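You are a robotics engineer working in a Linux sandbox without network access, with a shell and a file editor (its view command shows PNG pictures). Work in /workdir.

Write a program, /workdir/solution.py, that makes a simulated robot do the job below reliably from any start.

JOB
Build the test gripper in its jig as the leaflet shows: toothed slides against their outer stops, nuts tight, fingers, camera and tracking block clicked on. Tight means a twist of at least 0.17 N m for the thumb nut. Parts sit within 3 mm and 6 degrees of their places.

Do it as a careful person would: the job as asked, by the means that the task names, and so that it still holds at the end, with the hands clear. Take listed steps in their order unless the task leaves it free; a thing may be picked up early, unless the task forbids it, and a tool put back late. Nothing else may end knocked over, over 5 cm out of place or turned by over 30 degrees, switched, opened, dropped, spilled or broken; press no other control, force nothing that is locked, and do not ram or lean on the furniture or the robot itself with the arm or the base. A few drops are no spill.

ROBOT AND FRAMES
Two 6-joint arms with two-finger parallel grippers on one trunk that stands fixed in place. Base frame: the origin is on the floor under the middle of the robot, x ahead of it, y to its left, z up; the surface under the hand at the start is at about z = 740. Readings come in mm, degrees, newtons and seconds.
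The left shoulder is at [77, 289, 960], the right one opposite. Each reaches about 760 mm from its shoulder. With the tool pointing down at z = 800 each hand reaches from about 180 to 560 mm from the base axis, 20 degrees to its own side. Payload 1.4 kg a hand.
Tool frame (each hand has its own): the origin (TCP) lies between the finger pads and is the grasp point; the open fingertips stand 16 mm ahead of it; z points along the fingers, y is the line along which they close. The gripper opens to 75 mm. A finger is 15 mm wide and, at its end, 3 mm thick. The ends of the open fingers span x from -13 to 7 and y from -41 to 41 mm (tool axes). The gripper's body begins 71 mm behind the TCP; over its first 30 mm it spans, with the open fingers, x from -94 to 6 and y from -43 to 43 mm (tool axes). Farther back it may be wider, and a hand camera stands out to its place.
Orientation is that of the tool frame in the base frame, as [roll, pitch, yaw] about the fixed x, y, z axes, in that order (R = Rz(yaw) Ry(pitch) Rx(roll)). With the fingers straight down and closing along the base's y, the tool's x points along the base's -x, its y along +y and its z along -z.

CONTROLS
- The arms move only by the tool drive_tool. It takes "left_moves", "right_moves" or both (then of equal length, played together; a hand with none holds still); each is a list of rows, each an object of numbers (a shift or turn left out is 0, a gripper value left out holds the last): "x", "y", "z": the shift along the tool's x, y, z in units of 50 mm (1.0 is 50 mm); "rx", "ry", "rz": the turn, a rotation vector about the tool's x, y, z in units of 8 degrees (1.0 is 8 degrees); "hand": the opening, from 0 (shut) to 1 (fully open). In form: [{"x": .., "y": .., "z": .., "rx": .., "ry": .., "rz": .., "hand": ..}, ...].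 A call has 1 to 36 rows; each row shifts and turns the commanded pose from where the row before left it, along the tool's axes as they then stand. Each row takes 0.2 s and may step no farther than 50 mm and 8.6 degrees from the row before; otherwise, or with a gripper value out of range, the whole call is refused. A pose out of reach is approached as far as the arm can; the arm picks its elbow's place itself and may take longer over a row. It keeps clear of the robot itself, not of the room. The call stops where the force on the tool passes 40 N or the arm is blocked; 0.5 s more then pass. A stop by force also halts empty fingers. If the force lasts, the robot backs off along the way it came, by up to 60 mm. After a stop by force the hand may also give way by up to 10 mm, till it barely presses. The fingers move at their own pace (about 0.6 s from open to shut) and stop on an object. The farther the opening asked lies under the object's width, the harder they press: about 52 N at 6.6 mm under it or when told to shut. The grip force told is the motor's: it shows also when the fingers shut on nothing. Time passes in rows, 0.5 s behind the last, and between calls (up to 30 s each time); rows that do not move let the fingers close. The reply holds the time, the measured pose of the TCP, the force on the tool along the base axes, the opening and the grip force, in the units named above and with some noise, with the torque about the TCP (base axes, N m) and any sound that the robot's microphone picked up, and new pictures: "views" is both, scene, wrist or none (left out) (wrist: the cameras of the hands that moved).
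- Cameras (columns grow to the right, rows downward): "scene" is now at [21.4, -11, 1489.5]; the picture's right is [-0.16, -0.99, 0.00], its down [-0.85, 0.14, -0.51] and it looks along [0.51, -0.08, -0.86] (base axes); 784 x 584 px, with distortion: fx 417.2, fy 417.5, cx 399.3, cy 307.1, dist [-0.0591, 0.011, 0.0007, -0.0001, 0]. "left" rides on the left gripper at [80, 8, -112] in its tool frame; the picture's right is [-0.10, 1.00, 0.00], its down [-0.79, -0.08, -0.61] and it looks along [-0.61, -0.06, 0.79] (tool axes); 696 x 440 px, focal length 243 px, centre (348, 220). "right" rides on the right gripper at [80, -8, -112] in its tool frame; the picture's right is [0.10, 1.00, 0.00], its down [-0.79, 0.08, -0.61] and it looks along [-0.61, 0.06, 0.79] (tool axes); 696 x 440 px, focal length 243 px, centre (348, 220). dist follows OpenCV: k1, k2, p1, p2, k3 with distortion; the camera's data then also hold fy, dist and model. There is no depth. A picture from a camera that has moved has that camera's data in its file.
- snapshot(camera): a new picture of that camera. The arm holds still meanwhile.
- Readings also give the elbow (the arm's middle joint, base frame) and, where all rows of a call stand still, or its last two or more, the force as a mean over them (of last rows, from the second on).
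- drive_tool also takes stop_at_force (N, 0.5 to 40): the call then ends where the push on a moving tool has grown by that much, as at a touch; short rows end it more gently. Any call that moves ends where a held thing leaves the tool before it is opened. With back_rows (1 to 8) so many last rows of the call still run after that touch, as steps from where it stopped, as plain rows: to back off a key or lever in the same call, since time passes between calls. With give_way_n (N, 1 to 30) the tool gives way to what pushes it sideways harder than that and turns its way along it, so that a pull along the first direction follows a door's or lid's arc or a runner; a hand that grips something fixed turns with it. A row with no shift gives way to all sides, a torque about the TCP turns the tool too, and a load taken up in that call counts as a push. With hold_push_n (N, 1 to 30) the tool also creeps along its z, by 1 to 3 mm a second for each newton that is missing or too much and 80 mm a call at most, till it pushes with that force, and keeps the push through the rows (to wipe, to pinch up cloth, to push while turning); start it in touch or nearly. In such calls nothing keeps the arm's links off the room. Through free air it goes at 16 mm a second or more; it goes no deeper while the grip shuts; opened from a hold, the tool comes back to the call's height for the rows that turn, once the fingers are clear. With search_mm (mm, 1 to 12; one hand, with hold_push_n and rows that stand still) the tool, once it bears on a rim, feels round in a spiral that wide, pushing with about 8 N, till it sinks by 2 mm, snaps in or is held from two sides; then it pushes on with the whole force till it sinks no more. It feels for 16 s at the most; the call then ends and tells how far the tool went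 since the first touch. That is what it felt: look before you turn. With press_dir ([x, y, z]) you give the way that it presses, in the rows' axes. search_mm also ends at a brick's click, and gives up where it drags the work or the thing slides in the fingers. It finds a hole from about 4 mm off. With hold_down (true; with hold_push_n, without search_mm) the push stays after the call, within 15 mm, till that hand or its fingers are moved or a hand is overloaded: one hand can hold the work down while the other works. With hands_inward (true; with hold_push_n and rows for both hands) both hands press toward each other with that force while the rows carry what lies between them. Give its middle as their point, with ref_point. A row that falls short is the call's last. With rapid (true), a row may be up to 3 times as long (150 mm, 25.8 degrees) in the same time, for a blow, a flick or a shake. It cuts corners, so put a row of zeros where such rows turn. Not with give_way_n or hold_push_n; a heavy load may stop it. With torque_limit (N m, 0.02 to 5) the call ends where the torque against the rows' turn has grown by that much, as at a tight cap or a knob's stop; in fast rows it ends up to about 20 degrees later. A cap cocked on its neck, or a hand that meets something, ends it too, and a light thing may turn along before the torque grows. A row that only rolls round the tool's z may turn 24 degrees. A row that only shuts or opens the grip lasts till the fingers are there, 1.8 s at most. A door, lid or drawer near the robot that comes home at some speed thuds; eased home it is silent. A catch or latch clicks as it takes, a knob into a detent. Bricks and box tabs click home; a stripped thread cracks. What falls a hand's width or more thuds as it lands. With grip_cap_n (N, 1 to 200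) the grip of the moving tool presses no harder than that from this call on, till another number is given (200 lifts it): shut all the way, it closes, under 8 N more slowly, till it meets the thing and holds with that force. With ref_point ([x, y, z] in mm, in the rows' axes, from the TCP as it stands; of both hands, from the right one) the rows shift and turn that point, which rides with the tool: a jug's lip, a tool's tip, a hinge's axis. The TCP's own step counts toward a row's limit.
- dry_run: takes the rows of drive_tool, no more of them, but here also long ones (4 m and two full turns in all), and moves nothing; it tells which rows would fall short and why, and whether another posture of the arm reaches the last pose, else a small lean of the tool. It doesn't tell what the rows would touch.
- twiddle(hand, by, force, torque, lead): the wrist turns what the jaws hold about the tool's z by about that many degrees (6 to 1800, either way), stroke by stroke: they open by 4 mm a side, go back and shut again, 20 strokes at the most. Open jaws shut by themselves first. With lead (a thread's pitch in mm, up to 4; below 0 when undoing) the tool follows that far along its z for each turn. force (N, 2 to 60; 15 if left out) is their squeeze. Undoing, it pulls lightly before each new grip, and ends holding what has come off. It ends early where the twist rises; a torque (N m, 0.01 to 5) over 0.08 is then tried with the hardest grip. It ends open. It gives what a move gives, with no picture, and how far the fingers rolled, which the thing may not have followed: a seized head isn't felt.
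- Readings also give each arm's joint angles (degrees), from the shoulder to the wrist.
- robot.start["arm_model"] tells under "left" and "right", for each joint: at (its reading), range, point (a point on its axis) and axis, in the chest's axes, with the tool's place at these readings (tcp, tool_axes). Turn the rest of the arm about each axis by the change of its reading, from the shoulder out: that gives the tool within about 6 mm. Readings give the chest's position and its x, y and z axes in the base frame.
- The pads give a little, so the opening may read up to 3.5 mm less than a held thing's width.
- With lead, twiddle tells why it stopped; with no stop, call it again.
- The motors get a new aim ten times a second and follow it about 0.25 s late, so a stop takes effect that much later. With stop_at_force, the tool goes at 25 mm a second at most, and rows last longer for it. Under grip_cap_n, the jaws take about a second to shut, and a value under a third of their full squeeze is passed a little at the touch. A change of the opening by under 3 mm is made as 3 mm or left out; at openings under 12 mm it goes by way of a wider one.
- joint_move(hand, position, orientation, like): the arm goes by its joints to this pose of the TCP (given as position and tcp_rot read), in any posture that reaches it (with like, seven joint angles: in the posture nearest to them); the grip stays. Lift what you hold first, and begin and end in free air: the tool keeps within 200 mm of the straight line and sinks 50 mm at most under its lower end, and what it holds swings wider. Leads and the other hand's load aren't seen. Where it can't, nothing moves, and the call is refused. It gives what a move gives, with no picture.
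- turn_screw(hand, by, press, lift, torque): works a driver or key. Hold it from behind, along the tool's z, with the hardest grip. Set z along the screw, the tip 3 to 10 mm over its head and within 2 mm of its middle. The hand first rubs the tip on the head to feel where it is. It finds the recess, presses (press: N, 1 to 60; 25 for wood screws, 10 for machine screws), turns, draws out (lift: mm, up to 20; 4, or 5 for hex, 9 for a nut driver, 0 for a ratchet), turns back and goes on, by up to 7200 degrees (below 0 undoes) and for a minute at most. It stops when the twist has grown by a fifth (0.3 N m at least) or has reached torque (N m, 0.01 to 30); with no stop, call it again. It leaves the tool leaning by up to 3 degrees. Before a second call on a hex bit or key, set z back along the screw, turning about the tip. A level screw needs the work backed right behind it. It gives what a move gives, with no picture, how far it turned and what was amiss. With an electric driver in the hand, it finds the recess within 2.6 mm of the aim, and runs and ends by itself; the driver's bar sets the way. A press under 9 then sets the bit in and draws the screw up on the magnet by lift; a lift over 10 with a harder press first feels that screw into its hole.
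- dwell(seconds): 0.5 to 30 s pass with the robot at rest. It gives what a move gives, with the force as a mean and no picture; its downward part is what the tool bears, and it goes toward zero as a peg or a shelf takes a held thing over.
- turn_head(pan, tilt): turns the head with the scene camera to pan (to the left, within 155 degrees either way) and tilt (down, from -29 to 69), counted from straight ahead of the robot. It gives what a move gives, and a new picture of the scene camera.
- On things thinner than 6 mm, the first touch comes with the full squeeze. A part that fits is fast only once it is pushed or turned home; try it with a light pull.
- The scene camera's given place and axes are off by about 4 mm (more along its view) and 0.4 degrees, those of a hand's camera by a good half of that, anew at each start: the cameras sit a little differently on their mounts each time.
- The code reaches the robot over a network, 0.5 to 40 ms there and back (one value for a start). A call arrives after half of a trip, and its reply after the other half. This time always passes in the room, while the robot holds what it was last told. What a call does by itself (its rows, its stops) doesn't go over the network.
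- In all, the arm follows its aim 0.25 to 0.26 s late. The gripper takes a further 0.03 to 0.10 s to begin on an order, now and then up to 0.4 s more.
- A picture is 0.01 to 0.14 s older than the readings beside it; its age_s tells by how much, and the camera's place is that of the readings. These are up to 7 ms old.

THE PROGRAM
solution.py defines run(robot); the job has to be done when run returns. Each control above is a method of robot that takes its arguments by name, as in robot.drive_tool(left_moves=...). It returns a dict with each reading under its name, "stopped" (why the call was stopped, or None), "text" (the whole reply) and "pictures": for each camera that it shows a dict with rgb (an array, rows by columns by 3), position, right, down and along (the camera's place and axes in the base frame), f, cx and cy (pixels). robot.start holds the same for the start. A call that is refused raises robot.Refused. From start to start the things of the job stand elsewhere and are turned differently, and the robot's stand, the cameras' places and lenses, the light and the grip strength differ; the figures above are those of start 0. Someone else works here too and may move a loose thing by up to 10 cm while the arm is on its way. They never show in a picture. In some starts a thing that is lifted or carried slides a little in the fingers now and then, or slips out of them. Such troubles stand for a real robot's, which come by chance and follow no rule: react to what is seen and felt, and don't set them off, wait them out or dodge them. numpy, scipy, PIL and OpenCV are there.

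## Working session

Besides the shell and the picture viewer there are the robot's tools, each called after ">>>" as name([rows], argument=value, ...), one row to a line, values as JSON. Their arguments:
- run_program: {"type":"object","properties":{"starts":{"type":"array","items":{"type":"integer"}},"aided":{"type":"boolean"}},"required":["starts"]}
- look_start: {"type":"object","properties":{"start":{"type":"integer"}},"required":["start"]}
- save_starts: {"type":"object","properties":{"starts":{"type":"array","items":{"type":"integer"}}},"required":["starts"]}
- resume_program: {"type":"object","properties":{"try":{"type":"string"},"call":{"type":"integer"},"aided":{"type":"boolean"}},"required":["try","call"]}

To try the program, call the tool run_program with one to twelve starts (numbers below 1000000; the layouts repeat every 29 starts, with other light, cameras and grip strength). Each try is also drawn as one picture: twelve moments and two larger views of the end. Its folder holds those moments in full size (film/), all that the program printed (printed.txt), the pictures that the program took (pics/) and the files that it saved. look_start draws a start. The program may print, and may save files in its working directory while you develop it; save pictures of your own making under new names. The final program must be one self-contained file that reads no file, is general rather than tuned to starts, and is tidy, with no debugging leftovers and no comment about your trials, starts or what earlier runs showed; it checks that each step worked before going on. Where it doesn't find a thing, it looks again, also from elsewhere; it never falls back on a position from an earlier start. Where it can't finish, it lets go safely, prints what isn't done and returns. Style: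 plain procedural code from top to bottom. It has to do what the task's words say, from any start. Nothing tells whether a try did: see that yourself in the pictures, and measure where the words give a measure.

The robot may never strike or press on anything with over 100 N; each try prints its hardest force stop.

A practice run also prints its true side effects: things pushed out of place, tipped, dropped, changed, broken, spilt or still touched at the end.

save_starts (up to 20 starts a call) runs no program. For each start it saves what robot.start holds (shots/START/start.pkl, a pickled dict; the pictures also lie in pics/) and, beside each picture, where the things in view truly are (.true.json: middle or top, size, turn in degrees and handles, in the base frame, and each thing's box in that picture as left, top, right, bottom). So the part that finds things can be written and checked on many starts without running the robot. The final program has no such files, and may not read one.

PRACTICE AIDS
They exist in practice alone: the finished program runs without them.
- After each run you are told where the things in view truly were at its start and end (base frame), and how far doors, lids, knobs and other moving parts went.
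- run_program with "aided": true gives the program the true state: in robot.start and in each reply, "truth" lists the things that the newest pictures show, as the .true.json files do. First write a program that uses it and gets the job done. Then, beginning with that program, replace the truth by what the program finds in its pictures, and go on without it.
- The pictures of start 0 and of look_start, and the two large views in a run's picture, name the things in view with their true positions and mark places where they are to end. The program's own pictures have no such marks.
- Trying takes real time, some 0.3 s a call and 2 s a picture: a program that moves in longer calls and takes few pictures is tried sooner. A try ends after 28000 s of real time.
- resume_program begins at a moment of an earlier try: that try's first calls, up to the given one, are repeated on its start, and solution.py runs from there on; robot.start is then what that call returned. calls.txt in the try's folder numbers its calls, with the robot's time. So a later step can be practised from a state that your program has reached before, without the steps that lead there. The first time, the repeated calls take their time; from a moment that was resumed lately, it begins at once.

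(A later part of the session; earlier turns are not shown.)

```bash
cd /workdir && cat src/k_work.py src/m_job.py
```

```text
# ---------------------------------------------------------------------------
# Taking hold of a part, setting it down and letting go
# The joints trail their aim by friction. After a run-up they do so alike each time, so it can be allowed for.
# ---------------------------------------------------------------------------


def run_up(hand, near, goal, opening):
    """A joint offset from which every joint comes to near the way it goes on to the goal."""
    q, around = readings_for(hand, near), surroundings(hand)
    back = readings_for(hand, between(near, goal, -1 / gap(near, goal)[0])) - q
    for distance in (15, 25, 35):
        offset = np.where(back > 0, 1, -1) * np.maximum(distance * np.abs(back), 2 * SLACK + 0.3)
        offset = np.clip(q + offset, JOINT_LOW + 1, JOINT_HIGH - 1) - q
        if room_at(hand, q + offset, around, opening, 10.0) > 5:
            break
    return offset


def note_lag(hand, share=0.6):
    arm = ARMS[hand]
    arm["lag"] = share * (arm["q"] - aimed_at(hand)) + (1 - share) * arm.get("lag", 0)


def line_up(hand, near, goal, opening=None):
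    """Goes to near on the way to a goal, with a run-up, and notes the lag."""
    q = readings_for(hand, near)
    ARMS[hand]["run-up"] = run_up(hand, near, goal, opening)
    travel(hand, q + ARMS[hand]["run-up"], opening)
    move(hand, [q], NEAR)
    note_lag(hand, 1)


def close_in(hand, near, goal):
    """Goes back to repeat the run-up, and on through near to the goal."""
    arm, q = ARMS[hand], readings_for(hand, near)
    path = np.vstack([q, q + arm["run-up"], q, straight(hand, near, goal)])
    move(hand, path - arm["lag"], NEAR)


def go_straight(hand, goal, pace=NEAR):
    move(hand, straight(hand, place_of(hand), goal), pace)


def tool_for(thing, T):
    """The pose to ask of a hand so that the part it holds comes to a pose."""
    return T @ inverse(from_twist(ARMS[thing["parent"]]["errors"][JITTER]) @ thing["pose"])


def reach_for(thing, plan):
    """Sets the open jaws round a part."""
    hand, before = plan["hand"], place_of(thing)
    park(OTHER[hand])
    line_up(hand, standoff(before @ plan["tool"]), before @ plan["tool"], plan["opening"])
    look(hand)
    if not thing["seen"] or gap(before, place_of(thing))[0] > 6:
        raise Trouble(f"the {thing['kind']} is not where it was")
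    for allowed in (1.2, 1.6, 2.2, 3.0):
        goal = place_of(thing) @ plan["tool"]
        close_in(hand, standoff(goal), goal)
        note_lag(hand)
        look(hand)
        say('  at grasp: miss',to_twist(inverse(place_of(thing) @ plan["tool"]) @ place_of(hand)),'lag',ARMS[hand]['lag'])
        miss = length((inverse(place_of(thing) @ plan["tool"]) @ place_of(hand))[:3, 3] * [1, 0.7, 1])
        if thing["seen"] is False or miss > 8:
            break
        if miss < allowed:
            return
    raise Trouble(f"the jaws did not get round the {thing['kind']}")


def grip(thing, plan):
    """Shuts the jaws on a part, which they centre and turn square to themselves."""
    hand, before = plan["hand"], place_of(plan["hand"])
    set_jaws(hand, 0)
    say('  width',ARMS[hand]["opening"],plan["width"],DEV['last'][hand+'_grasp_force'],to_twist(inverse(before)@place_of(hand)))
    if not -5 < ARMS[hand]["opening"] - plan["width"] < 2.5:
        set_jaws(hand, plan["opening"])
        raise Trouble(f"the jaws did not close on the {thing['kind']} as planned")
    hand_over(thing, hand)
    frame = thing["pose"] @ plan["grip"]
    pinched = turn_onto(frame[:3, 1], Y_AXIS) @ frame
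    pinched[:3, 3] = frame[:3, 3] * [1, 0, 1]
    if gap(frame, pinched)[1] > 5:
        thing["pose"] = pinched @ inverse(plan["grip"])
        loosen(thing, place_of(hand), [2, 0, 2, 0, 5, 0])
    loosen(thing, place_of(hand), [0.3, 3, 0.3, 4, 1, 4])
    hold_to(thing, plan["grip"], pinched, [50, 0.3, 50, 1.1, 50, 1.1])
    if KINDS[thing["kind"]].get("rolls"):
        loosen(thing, place_of(thing), [0, 0, 0, 0, 0, 6])
    ARMS[hand]["width"] = ARMS[hand]["opening"]


def check_hold(thing):
    """Looks at the part in the hand; returns whether it has slid."""
    hand, before = thing["parent"], thing["pose"]
    look(hand)
    if ARMS[hand]["opening"] < 1.5:
        forget(thing)
    if ARMS[hand]["opening"] < ARMS[hand]["width"] - 3:
        raise Trouble(f"the {thing['kind']} slipped out of the hand")
    distance, angle = gap(before, thing["pose"])
    return distance > 1.5 or angle > 1.5


def pick(thing, plan, shunned):
    """Takes a part and lifts it; a grasp that fails is noted among the shunned."""
    hand = plan["hand"]
    shunned.append(plan["tool"])
    reach_for(thing, plan)
    grip(thing, plan)
    shunned.pop()
    go_straight(hand, shift(z=plan["lift"]) @ place_of(hand))
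    check_hold(thing)
    say('  in hand',thing['seen'],to_twist(plan["tool"] @ thing["pose"]),np.sqrt(np.diag(WORLD['cov'])[thing['slot']]))


def let_go(hand, opening, falls=0.0):
    """Opens the jaws, draws them back and looks at what they held, which may fall by so much."""
    thing = held_by(hand)
    if thing:
        hand_over(thing, None)
        thing.pop("play", None)
        thing["pose"] = shift(z=-falls) @ thing["pose"]
        loosen(thing, np.eye(4), [0.7, 0.7, 0.7 + falls / 3, 1.5, 1.5, 1.5])
    set_jaws(hand, opening)
    go_straight(hand, standoff(place_of(hand)))
    look(hand)


def set_down(thing, T, opening):
    """Stands a held part on the table."""
    hand = thing["parent"]
    for _ in range(3):
        line_up(hand, tool_for(thing, shift(z=15) @ T), tool_for(thing, T))
        if not check_hold(thing):
            break
    close_in(hand, tool_for(thing, shift(z=15) @ T), tool_for(thing, shift(z=-2.5) @ T))
    let_go(hand, opening)


# ---------------------------------------------------------------------------
# Fitting a part into its seat
# ---------------------------------------------------------------------------

HOVER, DIP = 9.0, 6.0  # how far above the work the run-up ends, and how far into it a first try goes
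SNAP_PUSHES = (14, 18, 22, 27, 32)
PECKS = [(0, 0), (0, 0), (-1.5, 0), (1.5, 0), (0, 1.2), (0, -1.2), (-3, 0), (3, 0), (-1.5, 1.2), (1.5, -1.2),
         (-1.5, -1.2), (1.5, 1.2)]  # along and across the camera's line of sight, along which it judges worst


def seat_of(step, turn=np.eye(4)):
    return place_of(WORLD["built"][step["on"]]) @ step["seat"] @ turn


def miss_of(thing, step):
    """How a part stands as against the nearest of its seats: a shift and a turn in the seat's axes."""
    return min((to_twist(inverse(seat) @ place_of(thing)) for seat in seat_of(step, alike(step["kind"]))),
               key=lambda twist: length(twist[3:]))


def loaded(hand, q, point, force, torque=(0, 0, 0)):
    """The aim with which an arm that is held at q bears on a point with a force and a torque, in base axes."""
    rates = joint_rates(hand, true_frames(hand, q), point)
    torques = np.degrees(rates[:3].T @ force) / 1000 + rates[3:].T @ torque
    return q + torques * (1 / STIFFNESS + np.maximum(ARMS[hand]["errors"][SAG], 0))


def note_touch():
    """The housing has some play in the jig, and the slides have some along their guides."""
    loosen(WORLD["housing"], np.eye(4), [0.15, 0.15, 0.02, 0.03, 0.03, 0.1])
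    for slide in things_of("slide"):
        if slide["parent"] is WORLD["housing"]:
            loosen(slide, place_of(slide), [0.4, 0, 0, 0, 0, 0])


def press(thing, q, force, wiggle=0.0):
    """Bears down on a held part from an aim, wiggling it round and about its axis. The load is taken off again
    within the call, or the arm would count as blocked."""
    hand, point = thing["parent"], place_of(thing)[:3, 3]
    sways = wiggle * rz(np.arange(0, 720, 90) if wiggle else np.zeros(2))[:, :3, 0]
    twists = 0.03 * wiggle * np.sin(np.arange(len(sways)))
    path = [loaded(hand, q, point, sway - force * UP, twist * UP) for sway, twist in zip(sways, twists)]
    steady = loaded(hand, q, point, -force * UP)
    move(hand, [steady] + path + [steady, q], CARRY)
    note_touch()


def enter(thing, step, turn, peck):
    """One try at starting a held part into its seat; returns whether it went in."""
    hand, entry = thing["parent"], step["entry"]
    started = (entry + max(entry - DIP, step["free"])) / 2

    def at(height):
        return tool_for(thing, shift(*peck, height) @ seat_of(step, turn))

    for allowed in (0.8, 1.0, 1.3, 2.0, 3.0):
        close_in(hand, at(entry + HOVER), at(entry + 4))
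        note_lag(hand)
        check_hold(thing)
        say('  hover',peck,miss_of(thing,step),ARMS[hand]['lag'])
        if length((place_of(thing) - shift(*peck) @ seat_of(step))[:2, 3]) < allowed:
            break
    path = straight(hand, place_of(hand), at(entry - DIP)) - ARMS[hand]["lag"]
    move(hand, path, NEAR)
    note_touch()
    check_hold(thing)
    say('  dip',miss_of(thing,step))
    if miss_of(thing, step)[2] > started:
        press(thing, path[-1], 5 if thing["shape"]["reach"] < 45 else 3, 1.5)
        check_hold(thing)
        say('  nudged',miss_of(thing,step))
    return miss_of(thing, step)[2] < started


def push_home(thing, step, turn, height):
    """Leads a started part down to a height over its seat and pushes it if need be; returns whether it is home."""
    hand, snaps = thing["parent"], WORLD["snaps"]
    path = straight(hand, place_of(hand), tool_for(thing, shift(z=height - 1) @ seat_of(step, turn))) - ARMS[hand]["lag"]
    move(hand, path, NEAR)
    for force in (0, 6) + (SNAP_PUSHES if step["snaps"] else (8, 10)):
        if force:
            press(thing, path[-1], force, 1.5 * (force <= 10))
        check_hold(thing)
        say('  pushed',force,miss_of(thing,step),ARMS[hand]['force'])
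        over = miss_of(thing, step)[2] - height
        if WORLD["snaps"] > snaps if step["snaps"] else over < (2.5 if force else 1.5):
            return True
        if force > 6 and over > step["free"] + 4:
            break
    return False


def lowest_hold(thing, step, turn, opening):
    """How far over its seat a part has to be let go for the jaws to stay clear of the work."""
    around = thing_shapes()
    for height in np.arange(0, step["drop"], 1.0):
        tool = shift(z=height) @ seat_of(step, turn) @ inverse(thing["pose"])
        if all(clearance(jaw_shapes(tool, width), around, 1.0) > 0.7 for width in (ARMS[thing["parent"]]["opening"], opening)):
            return height
    return step["drop"]


def build_on(thing, step):
    """Notes a part as part of the work."""
    mate = WORLD["built"][step["on"]]
    hand_over(thing, mate)
    thing.pop("play", None)
    seat = min(step["seat"] @ alike(step["kind"]), key=lambda seat: gap(seat, thing["pose"])[1])
    loosen(thing, np.eye(4), [0.2, 0.2, 0.2 + abs(miss_of(thing, step)[2]), 0.3, 0.3, 0.3])
    hold_to(thing, np.eye(4), seat, [0.3, 0.3, 0.3, 0.4, 0.4, 0.7])
    WORLD["built"][step["label"]] = thing
    note_touch()


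def put_in(thing, step, plan):
    """Fits a held part into its seat and lets go of it."""
    hand, turn = thing["parent"], alike(step["kind"])[plan["seat"]]
    for _ in range(3):
        near = tool_for(thing, shift(z=step["entry"] + HOVER + 3) @ seat_of(step, turn))
        line_up(hand, near, shift(z=-10) @ near)
        if not check_hold(thing):
            break
    sight = rz(heading((place_of(thing) - place_of(hand) @ CAMERA_MOUNT[hand])[:, 3]))[:2, :2]
    for peck in PECKS:
        if enter(thing, step, turn, sight @ peck):
            if step["kind"] == "nut":
                return let_go(hand, plan["release"])
            height = lowest_hold(thing, step, turn, plan["release"])
            thing["play"] = [0, 0, 3, 0, 0, 0]
            if push_home(thing, step, turn, height):
                if step["snaps"]:
                    build_on(thing, step)
                return let_go(hand, plan["release"], max(0.0, miss_of(thing, step)[2]))
            go_straight(hand, tool_for(thing, shift(z=step["entry"] + HOVER) @ seat_of(step, turn)))
            del thing["play"]
    raise Trouble(f"the {step['label']} does not go in")


# ---------------------------------------------------------------------------
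# The job: each step is tried until it is seen to be done
# ---------------------------------------------------------------------------

ATTEMPTS = 7


def back_off(hand):
    """Draws a hand out of wherever it is; returns the part that it still holds."""
    if ARMS[hand]["opening"] < 1.5:
        forget(held_by(hand))
    thing, tool = held_by(hand), place_of(hand)
    if room_at(hand, ARMS[hand]["q"], surroundings(hand), None, 20.0) < 15:
        path = straight(hand, tool, shift(z=45) @ tool if thing else standoff(tool))
        drive(hand, np.clip(path, JOINT_LOW, JOINT_HIGH), NEAR)
    return thing


def put_aside(thing):
    """Stands a held part on a free spot of the table, firmly if the hand can, or else as it hangs."""
    hand, around = thing["parent"], surroundings(thing["parent"])
    opening, hanging = min(WIDE_OPEN, ARMS[hand]["opening"] + 14), pose((DOWN @ thing["pose"])[:3, :3])
    for rests in (resting_poses(thing["kind"]), [shift(z=4 - apply(hanging, thing["shape"]["hull"])[:, 2].min()) @ hanging]):
        places = np.array([shift(*spot, TABLE) @ rz(yaw) @ rest for spot in free_spots(thing, 3)
                           for rest in rests for yaw in range(0, 360, 15)])
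        tools = tool_for(thing, places)
        for i in np.argsort(angle_between(tools[:, :3, 2], -UP)):
            q = readings_for(hand, np.array([shift(z=3) @ tools[i], standoff(tools[i])]))
            if (joint_room(q).min() > 5 and trunk_room(hand, q).min() > 10
                    and room_at(hand, q[0], around, opening, 2.0) > 1):
                return set_down(thing, places[i], opening)
    raise Trouble(f"no place was found to set the {thing['kind']} down")


def clear_hands():
    """Brings both hands empty to their parking places."""
    for hand in HANDS:
        thing = back_off(hand)
        if thing:
            put_aside(thing)
    for hand in HANDS:
        park(hand)


def keep_trying(action, *arguments):
    """Does something, with cleared hands anew after each trouble."""
    for attempt in range(ATTEMPTS):
        try:
            if attempt:
                clear_hands()
            return action(attempt, *arguments)
        except Trouble as trouble:
            print(f"Trouble: {trouble}.")
    raise Trouble("too many tries have failed")


def survey(attempt):
    """Finds the workplace, from another angle with each attempt."""
    call("turn_head", pan=(0, 7, -7)[attempt % 3], tilt=57 - 2 * (attempt // 3))
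    find_workplace()
    for hand in HANDS:
        calibrate(hand)
    take_stock()
    if not things_of("card"):
        find_card()
    report()


def is_at_seat(thing, step):
    return length((middle_of(thing) - apply(seat_of(step), thing["shape"]["centre"]))[:2]) < 20


def loose_parts(step):
    """The parts that may serve for a step; one that already stands at the seat comes before all others."""
    parts = [thing for thing in things_of(step["kind"]) if is_loose(thing)]
    return [thing for thing in parts if is_at_seat(thing, step)] or parts


def search_seat(step, attempt):
    """Looks at a seat and notes the part that stands in or over it, if there is one."""
    kind, seat = step["kind"], seat_of(step)
    for thing in loose_parts(step):
        if is_at_seat(thing, step):
            forget(thing)
    place = apply(seat, KINDS[kind]["shape"]["centre"])
    hand = hand_for(place)
    view = go_and_look(hand, place, sight_cost(bearing(hand, place) + (0, 45, -45)[attempt % 3], 42))
    fits = [fit_guess(view, kind, shift(z=z) @ seat, [2.5, 2.5, 2.5, 4, 4, 5]) for z in np.arange(0, step["entry"] + 5, 4)]
    best = max(filter(None, fits), key=lambda fit: fit["merit"], default=None)
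    say('  search seat',best and (best['met'],colour_fill(view, kind, best["place"]),to_twist(inverse(seat)@best['place'])))
    if best and best["met"] > 0.55 and colour_fill(view, kind, best["place"])[0] > 0.6:
        thing = add_thing(kind, best["place"], [2, 2, 2, 3, 3, 3])
        if not measure(view, thing):
            forget(thing)


def find_parts(step, attempt):
    """Brings the knowledge of the table up to date and returns the parts that may serve for a step."""
    take_stock()
    if step["label"] in WORLD["tried"]:
        search_seat(step, attempt)
    if not loose_parts(step) and step["kind"] == "card":
        find_card()
    if not loose_parts(step):
        take_stock(3 + attempt)
    if not loose_parts(step):
        raise Trouble(f"the {step['label']} was not found")
    return loose_parts(step)


def fetch(step, shunned):
    """Picks up a part for a step in a way that lets it be fitted; returns it with the plan."""
    for _ in range(5):
        seats, plans = list(shift(z=step["drop"]) @ seat_of(step, alike(step["kind"]))), []
        for thing in loose_parts(step):
            if thing["kind"] == "pinion":
                find_bore(thing)
            lift = max(LIFT, step["entry"] + 15 if is_at_seat(thing, step) else 0)
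            with contextlib.suppress(Trouble):
                plans.append((plan_grasp(thing, lift, seats, step["entry"] + 25 - step["drop"], shunned), thing))
        if not plans:
            break
        plan, thing = min(plans, key=lambda pair: pair[0]["cost"] + REGRASP_COST * pair[0]["chain"])
        say(step['label'],brief(plan))
        pick(thing, plan, shunned)
        if plan["seat"] is not None:
            return thing, plan
        set_down(thing, plan["to"], plan["release"])
        say('  set down',thing['seen'],to_twist(inverse(plan['to'])@place_of(thing)))
    raise Trouble(f"no way was found to take the {step['label']}")


def is_seated(thing, step, height=2.2):
    miss = miss_of(thing, step)
    say('  seated?',thing['seen'],miss)
    return length(miss[:2]) < 2.2 and -5 < miss[2] < height and length(miss[3:]) < 4


def do_step(attempt, step, shunned):
    """Fits a step's part, unless it is seen to be in its seat already, and checks it."""
    if step["label"] in WORLD["built"]:
        return
    thing = find_parts(step, attempt)[0]
    if step["snaps"] or not is_seated(thing, step, step["entry"] - 0.5 if step["kind"] == "nut" else 2.2):
        thing, plan = fetch(step, shunned)
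        WORLD["tried"].add(step["label"])
        shunned.append(plan["tool"])
        put_in(thing, step, plan)
        if step["snaps"]:
            is_seated(thing, step)
            return
        if not thing["seen"]:
            raise Trouble(f"the {step['label']} is not seen in its seat")
    if step["kind"] == "nut":
        screw_down(thing, step)
    if not is_seated(thing, step):
        raise Trouble(f"the {step['label']} does not sit right")
    build_on(thing, step)


def draw_out(attempt, hand):
    """Sees whether the slide on a hand's side stands at its outer stop, and draws it there by its finger if not."""
    step, slide, finger = step_named(hand + " slide"), WORLD["built"][hand + " slide"], WORLD["built"][hand + " finger"]
    outward = place_of(slide)[:3, 0]
    for force in (4, 6, None):
        park(OTHER[hand])
        loosen(slide, place_of(slide), [1.5, 0, 0, 0, 0, 0])
        go_and_look(hand, middle_of(finger), sight_cost((0, 25, -25)[attempt % 3], 35))
        say('  slide',finger['seen'],miss_of(slide,step))
        if finger["seen"] and miss_of(slide, step)[0] > (-1 if force == 4 else -1.5):
            return
        if not finger["seen"] or not force:
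            raise Trouble(f"the {step['label']} is not seen at its outer stop")
        plan = plan_grasp(finger, 0, [place_of(finger)], 0, [])
        say(step['label'],brief(plan))
        reach_for(finger, plan)
        set_jaws(plan["hand"], 0)
        aims = [loaded(plan["hand"], aimed_at(plan["hand"]), place_of(slide)[:3, 3], share * (force * outward - 2 * UP))
                for share in (1, 1, 1, 1, 0.2)]
        move(plan["hand"], aims, NEAR)
        let_go(plan["hand"], plan["opening"])


def run(robot):
    begin(robot)
    try:
        for hand in HANDS:
            move(hand, [raised(hand, ARMS[hand]["q"], 40), parked(hand)], TRAVEL)
        keep_trying(survey)
        for step in STEPS:
            checkpoint(f"s{STEPS.index(step)}")
            keep_trying(do_step, step, [])
            print(f"The {step['label']} is in place.")
            if step["label"] == "near thumb nut":
                keep_trying(retighten)
        checkpoint("s15")
        for hand in HANDS:
            keep_trying(draw_out, hand)
        print("The gripper is built.")
    except Trouble as trouble:
        missing = [step["label"] for step in STEPS if step["label"] not in WORLD["built"]]
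        print(f"Stopped, as {trouble}. Not done: {', '.join(missing + ['the last check of the slides'])}.")
    with contextlib.suppress(Trouble):
        clear_hands()
```

```bash
cd /workdir && cat src/e_arm.py src/h_move.py src/j_plan.py
```

```text
# ---------------------------------------------------------------------------
# The arms: kinematics and shapes
# ---------------------------------------------------------------------------

HANDS = ("left", "right")
SIDE = {"left": -1, "right": 1}
OTHER = {"left": "right", "right": "left"}
DOWN = ry(180)
WIDE_OPEN = 75.0
JOINT_LOW = np.array([-60.0, -40, 24, -88, 2, -118])
JOINT_HIGH = np.array([120.0, 118, 150, 88, 178, 118])
STIFFNESS = np.radians([80.0, 80, 80, 10, 10, 10])  # N m per degree
SLACK = np.array([0.25, 0.72, 0.7, 0.8, 0.4, 0.45])  # degrees by which friction lets a joint trail its aim
WRIST_TO_TOOL = shift(44, 0, 166.3)
LINK_WEIGHTS = [(1, 14.4, (0, 0, 132)), (2, 9.6, (-54, 0, 121)), (3, 4.6, (0, 0, 55)), (4, 3.9, (0, 0, 35)),
                (5, 6.9, (3, 0, 75))]
CAMERA_MOUNT = {"left": from_twist([80, 8, -112, -28.46, -31.34, 91.77]),
                "right": from_twist([80, -8, -112, -30.58, -27.69, 81.1])}


def jaw_pieces(side, opening, spare=0.0):
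    """A gripper finger's end, middle and root, from sections: z, least and most x, inner and outer y."""
    sections = [(16 + spare, -5.6 - spare, 5.9 + spare, 0, 2.4 + spare), (3, -17.8, 6.5, 0.5, 4.8), (-9.8, -28.1, 6.5, 1, 6.6),
                (-36, -50.2, 6.5, 2.1, 17.5), (-49, -94, 6.5, 2.7, 23), (-62, -94, 6.5, 2.7, 24)]
    rings = [[(x, side * (y + opening / 2), z) for x in (x0, x1) for y in (y0, y1)] for z, x0, x1, y0, y1 in sections]
    return [piece for a, b in ((0, 3), (2, 4), (3, 6)) for piece in convex(sum(rings[a:b], []))]


JAWS = {side: shape(jaw_pieces(side, 0, 0.8)) for side in (-1, 1)}
OPEN_JAWS = shape(jaw_pieces(-1, WIDE_OPEN)[:2] + jaw_pieces(1, WIDE_OPEN)[:2])
OPEN_JAWS["edges"] = OPEN_JAWS["edges"][(np.abs(OPEN_JAWS["edges"][:, 5]) > 0.1) | (OPEN_JAWS["edges"][:, 2] > 15)]
PALM = shape(box(-94, 10, -44, 44, -92, -62) + box(-94, -72, -25, 25, -108, -88) + rod(-44, 0, 60, -200, -88))
CAMERA_CASE = shape(box(-20, 80, -18, 18, -138, -116) + box(70, 102, -22, 22, -140, -102))
UPPER_ARM = shape(box(-40, 40, -50, 50, -40, 300))
FOREARM = shape(box(-95, -25, -38, 38, -25, 280))
WRIST = shape(box(-62, 40, -42, 42, -35, 110))
TRUNK = np.array([165.0, 400.0, 1000.0])  # how far the room that the robot keeps round its body reaches


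def shoulder(hand):
    return np.array([60.0, -300 * SIDE[hand], 960])


def link_frames(hand, q):
    """The frames of the six links and of the tool."""
    s, q = SIDE[hand], np.moveaxis(q, -1, 0)
    steps = [shift(*shoulder(hand)) @ rz(s * q[0]), shift(20) @ ry(q[1]), shift(z=264) @ ry(q[2]),
             shift(-60, 0, 245) @ ry(q[3]), shift(z=74) @ rx(s * (q[4] - 90)), rz(s * q[5]), WRIST_TO_TOOL]
    return list(itertools.accumulate(steps, np.matmul))


def joint_axes(hand, frames):
    s = SIDE[hand]
    return [sign * F[..., :3, i] for F, i, sign in zip(frames, (2, 1, 1, 1, 0, 2), (s, 1, 1, 1, s, s))]


def joint_rates(hand, frames, point=(0, 0, 0)):
    """Per joint a column: the twist that a degree of it gives the hand, taken at a point, in base axes."""
    return np.array([np.r_[np.radians(cross(axis, point - F[:3, 3])), axis]
                     for F, axis in zip(frames, joint_axes(hand, frames))]).T


def gravity_torques(hand, q):
    frames = link_frames(hand, q)
    loads = [(k, weight / 1000, (frames[k] @ np.r_[point, 1])[..., :3]) for k, weight, point in LINK_WEIGHTS]
    return np.stack([sum(weight * dot(cross(UP, point - frames[j][..., :3, 3]), axis)
                         for k, weight, point in loads if k >= j)
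                     for j, axis in enumerate(joint_axes(hand, frames))], -1)


def joints_for(hand, T):
    """The joint angles for tool poses; a pose out of reach gets the stretched arm, which lies beyond the limits."""
    s = SIDE[hand]
    wrist = (T @ inverse(WRIST_TO_TOOL))[..., :3, 3] - shoulder(hand)
    swing = heading(wrist)
    M = rz(-swing) @ T
    pitch = np.arctan2(M[..., 0, 2], M[..., 2, 2]) % (2 * np.pi)
    out = np.hypot(wrist[..., 0], wrist[..., 1]) - 20 - 74 * np.sin(pitch)
    up = wrist[..., 2] - 74 * np.cos(pitch)
    upper, lower = 264.0, np.hypot(60, 245)
    bend = np.arccos(np.clip((out ** 2 + up ** 2 - upper ** 2 - lower ** 2) / (2 * upper * lower), -1, 1))
    lean = np.arctan2(out, up) - np.arctan2(lower * np.sin(bend), upper + lower * np.cos(bend))
    elbow = bend + np.arctan2(60, 245)
    return np.degrees(np.stack([s * np.radians(swing), lean, elbow, pitch - lean - elbow,
                                np.pi / 2 - s * np.arcsin(np.clip(M[..., 1, 2], -1, 1)),
                                s * np.arctan2(M[..., 1, 0], M[..., 1, 1])], -1))


def joint_room(q):
    """Degrees left to the nearest joint limit."""
    return np.minimum(q - JOINT_LOW, JOINT_HIGH - q).min(-1)


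def jaw_shapes(tool, opening):
    return [(JAWS[side], tool @ shift(y=side * opening / 2)) for side in (-1, 1)]


def hand_shapes(tool, opening):
    return jaw_shapes(tool, opening) + [(PALM, tool), (CAMERA_CASE, tool)]


HAND_CORNERS = np.vstack([apply(T, body["hull"]) for body, T in hand_shapes(np.eye(4), WIDE_OPEN)])
HAND_CORNERS = HAND_CORNERS[ConvexHull(HAND_CORNERS).vertices]


def trunk_room(hand, q):
    """Millimetres left between the robot's body and the hand or the wrist."""
    frames = link_frames(hand, q)
    points = np.concatenate([apply(frames[6], HAND_CORNERS), apply(frames[3], WRIST["hull"])], -2)
    return (np.abs(points) - TRUNK).max(-1).min(-1)


# ---------------------------------------------------------------------------
# Moving an arm; paths are lists of joint readings
# ---------------------------------------------------------------------------

TRAVEL, CARRY, NEAR = 40.0, 30.0, 10.0  # millimetres a row
ROW_UNITS = np.array([50, 50, 50, 8, 8, 8])
ARM_TO_ARM = 25.0  # kept between the arms on top of any other margin


def call(control, driven=(), **arguments):
    try:
        reply = getattr(WORLD["robot"], control)(**arguments)
    except WORLD["robot"].Refused as refusal:
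        raise Trouble(f"the robot refused a call: {refusal}") from refusal
    WORLD["snaps"] += any(line.startswith("heard") and "snap" in line for line in reply["text"].splitlines())
    if "left_position" in reply:
        take_readings(reply, driven)
    return reply


def aimed_at(hand):
    return joints_for(hand, ARMS[hand]["aim"])


def in_steps(hand, start, end, pace):
    """The joint angles on from start to end, in steps of at most pace millimetres and a like turn."""
    tools = link_frames(hand, np.linspace(start, end, 7))[6]
    distance, angle = 6 * np.max([gap(a, b) for a, b in zip(tools, tools[1:])], 0)
    return np.linspace(start, end, 2 + int(max(distance / pace, angle / min(7.5, pace / 4))))[1:]


def rows_through(aim, tools):
    """The rows that lead an aim through tool poses, rounded as the robot rounds them, and the aim after each."""
    rows, aims = [], []
    for T in tools:
        twist = to_twist(inverse(aim) @ T)
        twist = np.r_[twist[:3].round(1), twist[3:].round(2)]
        aim = aim @ from_twist(twist)
        rows.append(dict(zip(("x", "y", "z", "rx", "ry", "rz"), (twist / ROW_UNITS).tolist())))
        aims.append(aim)
    return rows, aims


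def reset_aim(hand, reply):
    """After a stop the arm's aim is not known; a move by the joints to where it stands sets it anew."""
    ARMS[hand]["aim"] = read_pose(reply, hand)
    with contextlib.suppress(Trouble):
        call("joint_move", [hand], hand=hand, position=reply[hand + "_position"], orientation=reply[hand + "_tcp_rot"],
             like=reply[hand + "_joint angles"])


def drive(hand, path, pace, opening=None, **options):
    """Leads the arm's aim along a path and lets the arm settle; the reply tells whether it was stopped."""
    arm, joints = ARMS[hand], [aimed_at(hand)]
    for q in path:
        if joint_room(q) < -1:
            raise Trouble(f"the {hand} arm can't reach as far as it should")
        joints += list(in_steps(hand, joints[-1], q, pace))
    rows, aims = rows_through(arm["aim"], link_frames(hand, np.array(joints[1:] + joints[-1:]))[6])
    if opening is not None:
        rows[0]["hand"] = float(np.clip(opening / WIDE_OPEN, 0, 1))
    for first in range(0, len(rows), 36):
        reply = call("drive_tool", [hand], **{hand + "_moves": rows[first:first + 36]}, **options)
        arm["aim"] = aims[first:first + 36][-1]
        if reply["stopped"] or "out of reach" in reply["text"]:
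            if "left the tool" in reply["text"]:
                forget(held_by(hand))
            reset_aim(hand, reply)
            return dict(reply, stopped=reply["stopped"] or "it fell short")
    return reply


def move(hand, path, pace, opening=None):
    """A drive that is to meet nothing."""
    stopped = drive(hand, path, pace, opening)["stopped"]
    if stopped:
        raise Trouble(f"the {hand} arm was stopped: {stopped}")


def set_jaws(hand, opening):
    row = dict(hand=float(np.clip(opening / WIDE_OPEN, 0, 1)))
    for _ in range(3):
        reply = call("drive_tool", **{hand + "_moves": [row, {}, {}]})
        if not reply["stopped"]:
            return
        reset_aim(hand, reply)
    raise Trouble(f"the {hand} jaws were stopped: {reply['stopped']}")


def straight(hand, start, end):
    """The path on which the tool goes straight from one true pose to another."""
    count = 2 + int(gap(start, end)[0] / 12)
    return readings_for(hand, np.array([between(start, end, f) for f in np.linspace(0, 1, count)[1:]]))


def surroundings(hand, *but):
    return thing_shapes(*but) + WORLD["clutter"], arm_shapes(OTHER[hand])


def room_at(hand, q, around, opening, enough):
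    """How far the arm, with what it holds, is from all round it at these readings."""
    shapes = arm_shapes(hand, q, opening)
    return min(clearance(shapes, around[0], enough), clearance(shapes, around[1], enough + ARM_TO_ARM) - ARM_TO_ARM,
               trunk_room(hand, q) + 20)


def is_free(hand, path, around, opening, margins):
    """Whether a path keeps its margins, which hold at its start and its end and widen away from them."""
    spacing = 6.0
    steps = np.vstack([in_steps(hand, a, b, spacing) for a, b in zip(path, path[1:])])
    i = 0
    while i < len(steps):
        needed = min(25.0, margins[0] + 0.2 * spacing * i, margins[1] + 0.2 * spacing * (len(steps) - 1 - i))
        room = room_at(hand, steps[i], around, opening, 90.0)
        if room < needed:
            return False
        i += 1 + int((room - 0.7 * needed) / (1.5 * spacing))
    return True


def raised(hand, q, height):
    """Readings near q at which the tool is higher by so much."""
    for _ in range(3):
        rates = joint_rates(hand, link_frames(hand, q), link_frames(hand, q)[6][:3, 3])
        q = q + rates.T @ np.linalg.solve(rates @ rates.T + 0.5 * np.eye(6), [0, 0, height / 3, 0, 0, 0])
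    return np.clip(q, JOINT_LOW + 2, JOINT_HIGH - 5)


def parked(hand):
    return joints_for(hand, shift(230, -500 * SIDE[hand], 1010) @ rz(-45 * SIDE[hand]) @ DOWN)


def free_path(hand, goal, opening):
    """A path to the goal that keeps clear of everything; None if there is none."""
    start, around = ARMS[hand]["q"], surroundings(hand)
    margins = [min(room, 0.4 * room) - 2 for room in (room_at(hand, q, around, opening, 30.0) for q in (start, goal))]
    heights = [(0, 0), (40, 40), (80, 80), (30, 130), (130, 30), (140, 140)]
    for middle in ([], [raised(hand, (start + goal) / 2, 160)], [parked(hand)]):
        for first, last in heights:
            path = [raised(hand, start, first)] * (first > 0) + middle + [raised(hand, goal, last)] * (last > 0) + [goal]
            if is_free(hand, [start] + path, around, opening, margins):
                return path
    return None


def travel(hand, goal, opening=None):
    """Takes the arm to these readings round all that is known."""
    if np.abs(goal - ARMS[hand]["q"]).max() > 1.5 or opening is not None:
        path = free_path(hand, goal, max(ARMS[hand]["opening"], opening or 0))
        if path is None:
            raise Trouble(f"the {hand} arm found no free way")
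        move(hand, path, CARRY if held_by(hand) else TRAVEL, opening)


def park(hand):
    travel(hand, parked(hand))


# ---------------------------------------------------------------------------
# Planning grasps: which hand takes a part how, and where it is set down to be taken anew
# ---------------------------------------------------------------------------

PAD_DEPTHS = {4: 0.0, 8: 1.0, 11: 3.0, 14: 7.0}  # how far toward the fingertips the grip point lies, and its cost
STANDOFF, LIFT = 40.0, 30.0
REGRASP_COST = 25.0


def grasps(kind):
    """All ways to hold a part: the tool's poses in its frame, with grip frames, widths and costs."""
    if "grasps" not in KINDS[kind]:
        rows = [(shift(*point) @ turn_onto(Y_AXIS, axis) @ rz(flip) @ ry(angle), depth, width, cost + PAD_DEPTHS[depth])
                for point, axis, width, cost in KINDS[kind]["grips"] for flip in (0, 180)
                for angle in range(0, 360, 10) for depth in PAD_DEPTHS]
        grips, depths, widths, costs = (np.array(column) for column in zip(*rows))
        tools = grips @ np.array([shift(1.5, 0, -depth) for depth in depths])
        KINDS[kind]["grasps"] = dict(tools=tools, grips=grips, widths=widths, costs=costs, fits={})
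    return KINDS[kind]["grasps"]


def grasp_fits(kind, i):
    """Whether the hand can close on the part without meeting it anywhere else."""
    data = grasps(kind)
    if i not in data["fits"]:
        part = [(KINDS[kind]["shape"], np.eye(4))]
        data["fits"][i] = all(clearance(hand_shapes(data["tools"][i], data["widths"][i] + spare), part, 2.0) > 1.3
                              for spare in (4, 12))
    return data["fits"][i]


def standoff(tool):
    return shift(*STANDOFF * unit(UP - tool[:3, 2])) @ tool


def stance_costs(hand, kind, T, rise):
    """What each grasp costs with the part at a pose, from which it has to rise; infinite where the arm can't."""
    data = grasps(kind)
    tools, costs = T @ data["tools"], np.full(len(data["tools"]), np.inf)
    i = np.flatnonzero(tools[:, 2, 2] < 0.02)
    i = i[joint_room(joints_for(hand, tools[i])) > -8]
    i = i[apply(tools[i], HAND_CORNERS * [1, 0.5, 1])[..., 2].min(1) > TABLE + 0.5]
    q = np.array([readings_for(hand, shift(z=z) @ tools[i]) for z in (0, rise)])
    room, stretch = joint_room(q).min(0) * (trunk_room(hand, q[0]) > 10), np.maximum(80 - q[..., 2].min(0), 0)
    lean = angle_between(tools[i, :3, 2], -UP)
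    costs[i] = np.where(room > 5, (lean / 25) ** 2 + (np.maximum(18 - room, 0) / 3) ** 2 + (stretch / 17) ** 3, np.inf)
    return costs


def stance_opening(hand, kind, i, T, rise, around):
    """How wide the jaws may open with the part at a pose; None if the hand has no room there or on its way."""
    data, body = grasps(kind), KINDS[kind]["shape"]
    tool, width = T @ data["tools"][i], data["widths"][i]
    poses = [tool, between(tool, standoff(tool), 0.4), shift(z=rise / 2) @ tool, standoff(tool)]
    readings = readings_for(hand, np.array(poses))
    if joint_room(readings).min() < 2 or trunk_room(hand, readings).min() < 0:
        return None
    for spare in (18, 12, 7):
        opening = min(width + spare, WIDE_OPEN)
        if (all(clearance(arm_shapes(hand, q, opening)[-7:], around, margin) >= margin
                for q, margin in zip(readings, (1.5, 2.5, 2.5, 6)))
                and all(clearance(hand_shapes(U, opening), [(body, T)], 1.0) > 0.8 for U in poses[1::2])):
            return opening
    return None


def free_spots(thing, count):
    """Clear places on the table to set a part down, one each near a few points that the hands reach well."""
    table = things_of("table")[0]
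    grid = np.array([[x, y, TABLE + 8] for x in np.arange(table["pose"][0, 3] - 300, 520, 15)
                     for y in np.arange(-420, 421, 15.0)])
    room = np.min([distance_to(body, apply(inverse(T), grid))
                   for body, T in thing_shapes(thing, table) + WORLD["clutter"]], 0) - thing["shape"]["reach"]
    costs = [np.where(room > 8, np.linalg.norm(grid[:, :2] - wish, axis=1) - 4 * np.minimum(room, 55), np.inf)
             for wish in ((370, 0), (390, -280), (390, 280))[:count]]
    return [grid[cost.argmin(), :2] for cost in costs if np.isfinite(cost.min())]


def cheapest_chain(costs, starts, goals, usable):
    """The cheapest list of (hold, from, to) from one of the first so many places to one of the goals.
    costs[place, hold] gets struck out where usable(place, hold) says no."""
    while True:
        left, levels = np.where(goals, 0, np.inf), []
        for _ in range(4 if len(costs) > starts + goals.sum() else 1):
            left[:starts] = np.inf
            onward = costs + left[:, None]
            through = costs + onward.min(0) + REGRASP_COST
            levels.append((through.argmin(1), onward.argmin(0)))
            left = np.where(goals, 0, through.min(1))
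        chain, place = [], left[:starts].argmin()
        if not np.isfinite(left[place]):
            return None
        for holds, places in levels[::-1]:
            if not goals[place]:
                chain.append((holds[place], place, places[holds[place]]))
                place = chain[-1][2]
        failed = next(((place, hold) for hold, *ends in chain for place in ends if not usable(place, hold)), None)
        if failed is None:
            return chain
        costs[failed] = np.inf


def skewed(thing):
    """Poses near a part's own into which the closing jaws can turn it."""
    turns = [turn(way * angle) for turn, angle in ((rx, 17), (ry, 17), (rz, 20)) for way in (-1, 1)]
    return [lying_flat(thing)] + [about(middle_of(thing), turn) @ place_of(thing) for turn in turns]


def plan_grasp(thing, lift, seats, rise, shunned):
    """The next carry on a part's way to one of its seats, keeping off the grasps that have failed."""
    kind, data = thing["kind"], grasps(thing["kind"])
    count, around = len(data["tools"]), thing_shapes(thing) + WORLD["clutter"]
    basic = data["costs"].copy()
    for tool in shunned:
        basic += 15 * (angle_between(data["tools"][:, :3, 1:3].swapaxes(1, 2), tool[:3, 1:3].T).max(1) < 25)
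    for starts, regrasping in (([place_of(thing)], False), ([place_of(thing)], True), (skewed(thing), True)):
        places = [(T, lift) for T in starts] + [(seat, rise) for seat in seats]
        goals = np.arange(len(starts), len(places))
        for spot in free_spots(thing, 3) if regrasping else []:
            places += [(shift(*spot, TABLE) @ rz(yaw) @ rest, LIFT) for rest in steady_poses(kind) for yaw in range(0, 360, 30)]
        goals = np.isin(np.arange(len(places)), goals)
        costs = np.array([np.concatenate([stance_costs(hand, kind, *place) + basic / 2 for hand in HANDS])
                          for place in places], np.float32)
        costs[goals] *= 2
        openings = {}

        def usable(place, hold):
            hand, i = HANDS[hold // count], hold % count
            if not grasp_fits(kind, i):
                costs[:, i::count] = np.inf
                return False
            if (place, hold) not in openings:
                itself = [(thing["shape"], place_of(thing))] if 1 < len(starts) > place else []
                openings[place, hold] = stance_opening(hand, kind, i, *places[place], around + itself)
            return openings[place, hold] is not None

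        chain = cheapest_chain(costs, len(starts), goals, usable)
        if chain and (regrasping or costs[0, chain[0][0]] + costs[chain[0][2], chain[0][0]] < REGRASP_COST + 10):
            hold, start, end = chain[0]
            i = hold % count
            return dict(hand=HANDS[hold // count], tool=inverse(place_of(thing)) @ starts[start] @ data["tools"][i],
                        grip=data["grips"][i], width=data["widths"][i], opening=openings[start, hold],
                        release=openings[end, hold], lift=lift, to=places[end][0],
                        seat=end - len(starts) if goals[end] else None, chain=len(chain),
                        cost=costs[start, hold] + costs[end, hold])
    raise Trouble(f"no way was found to grasp the {kind}")


def steady_poses(kind):
    """The ways of lying that rest on a flat face."""
    return [rest for rest in resting_poses(kind) if np.abs(rest[2, :3]).max() > 0.999]
```

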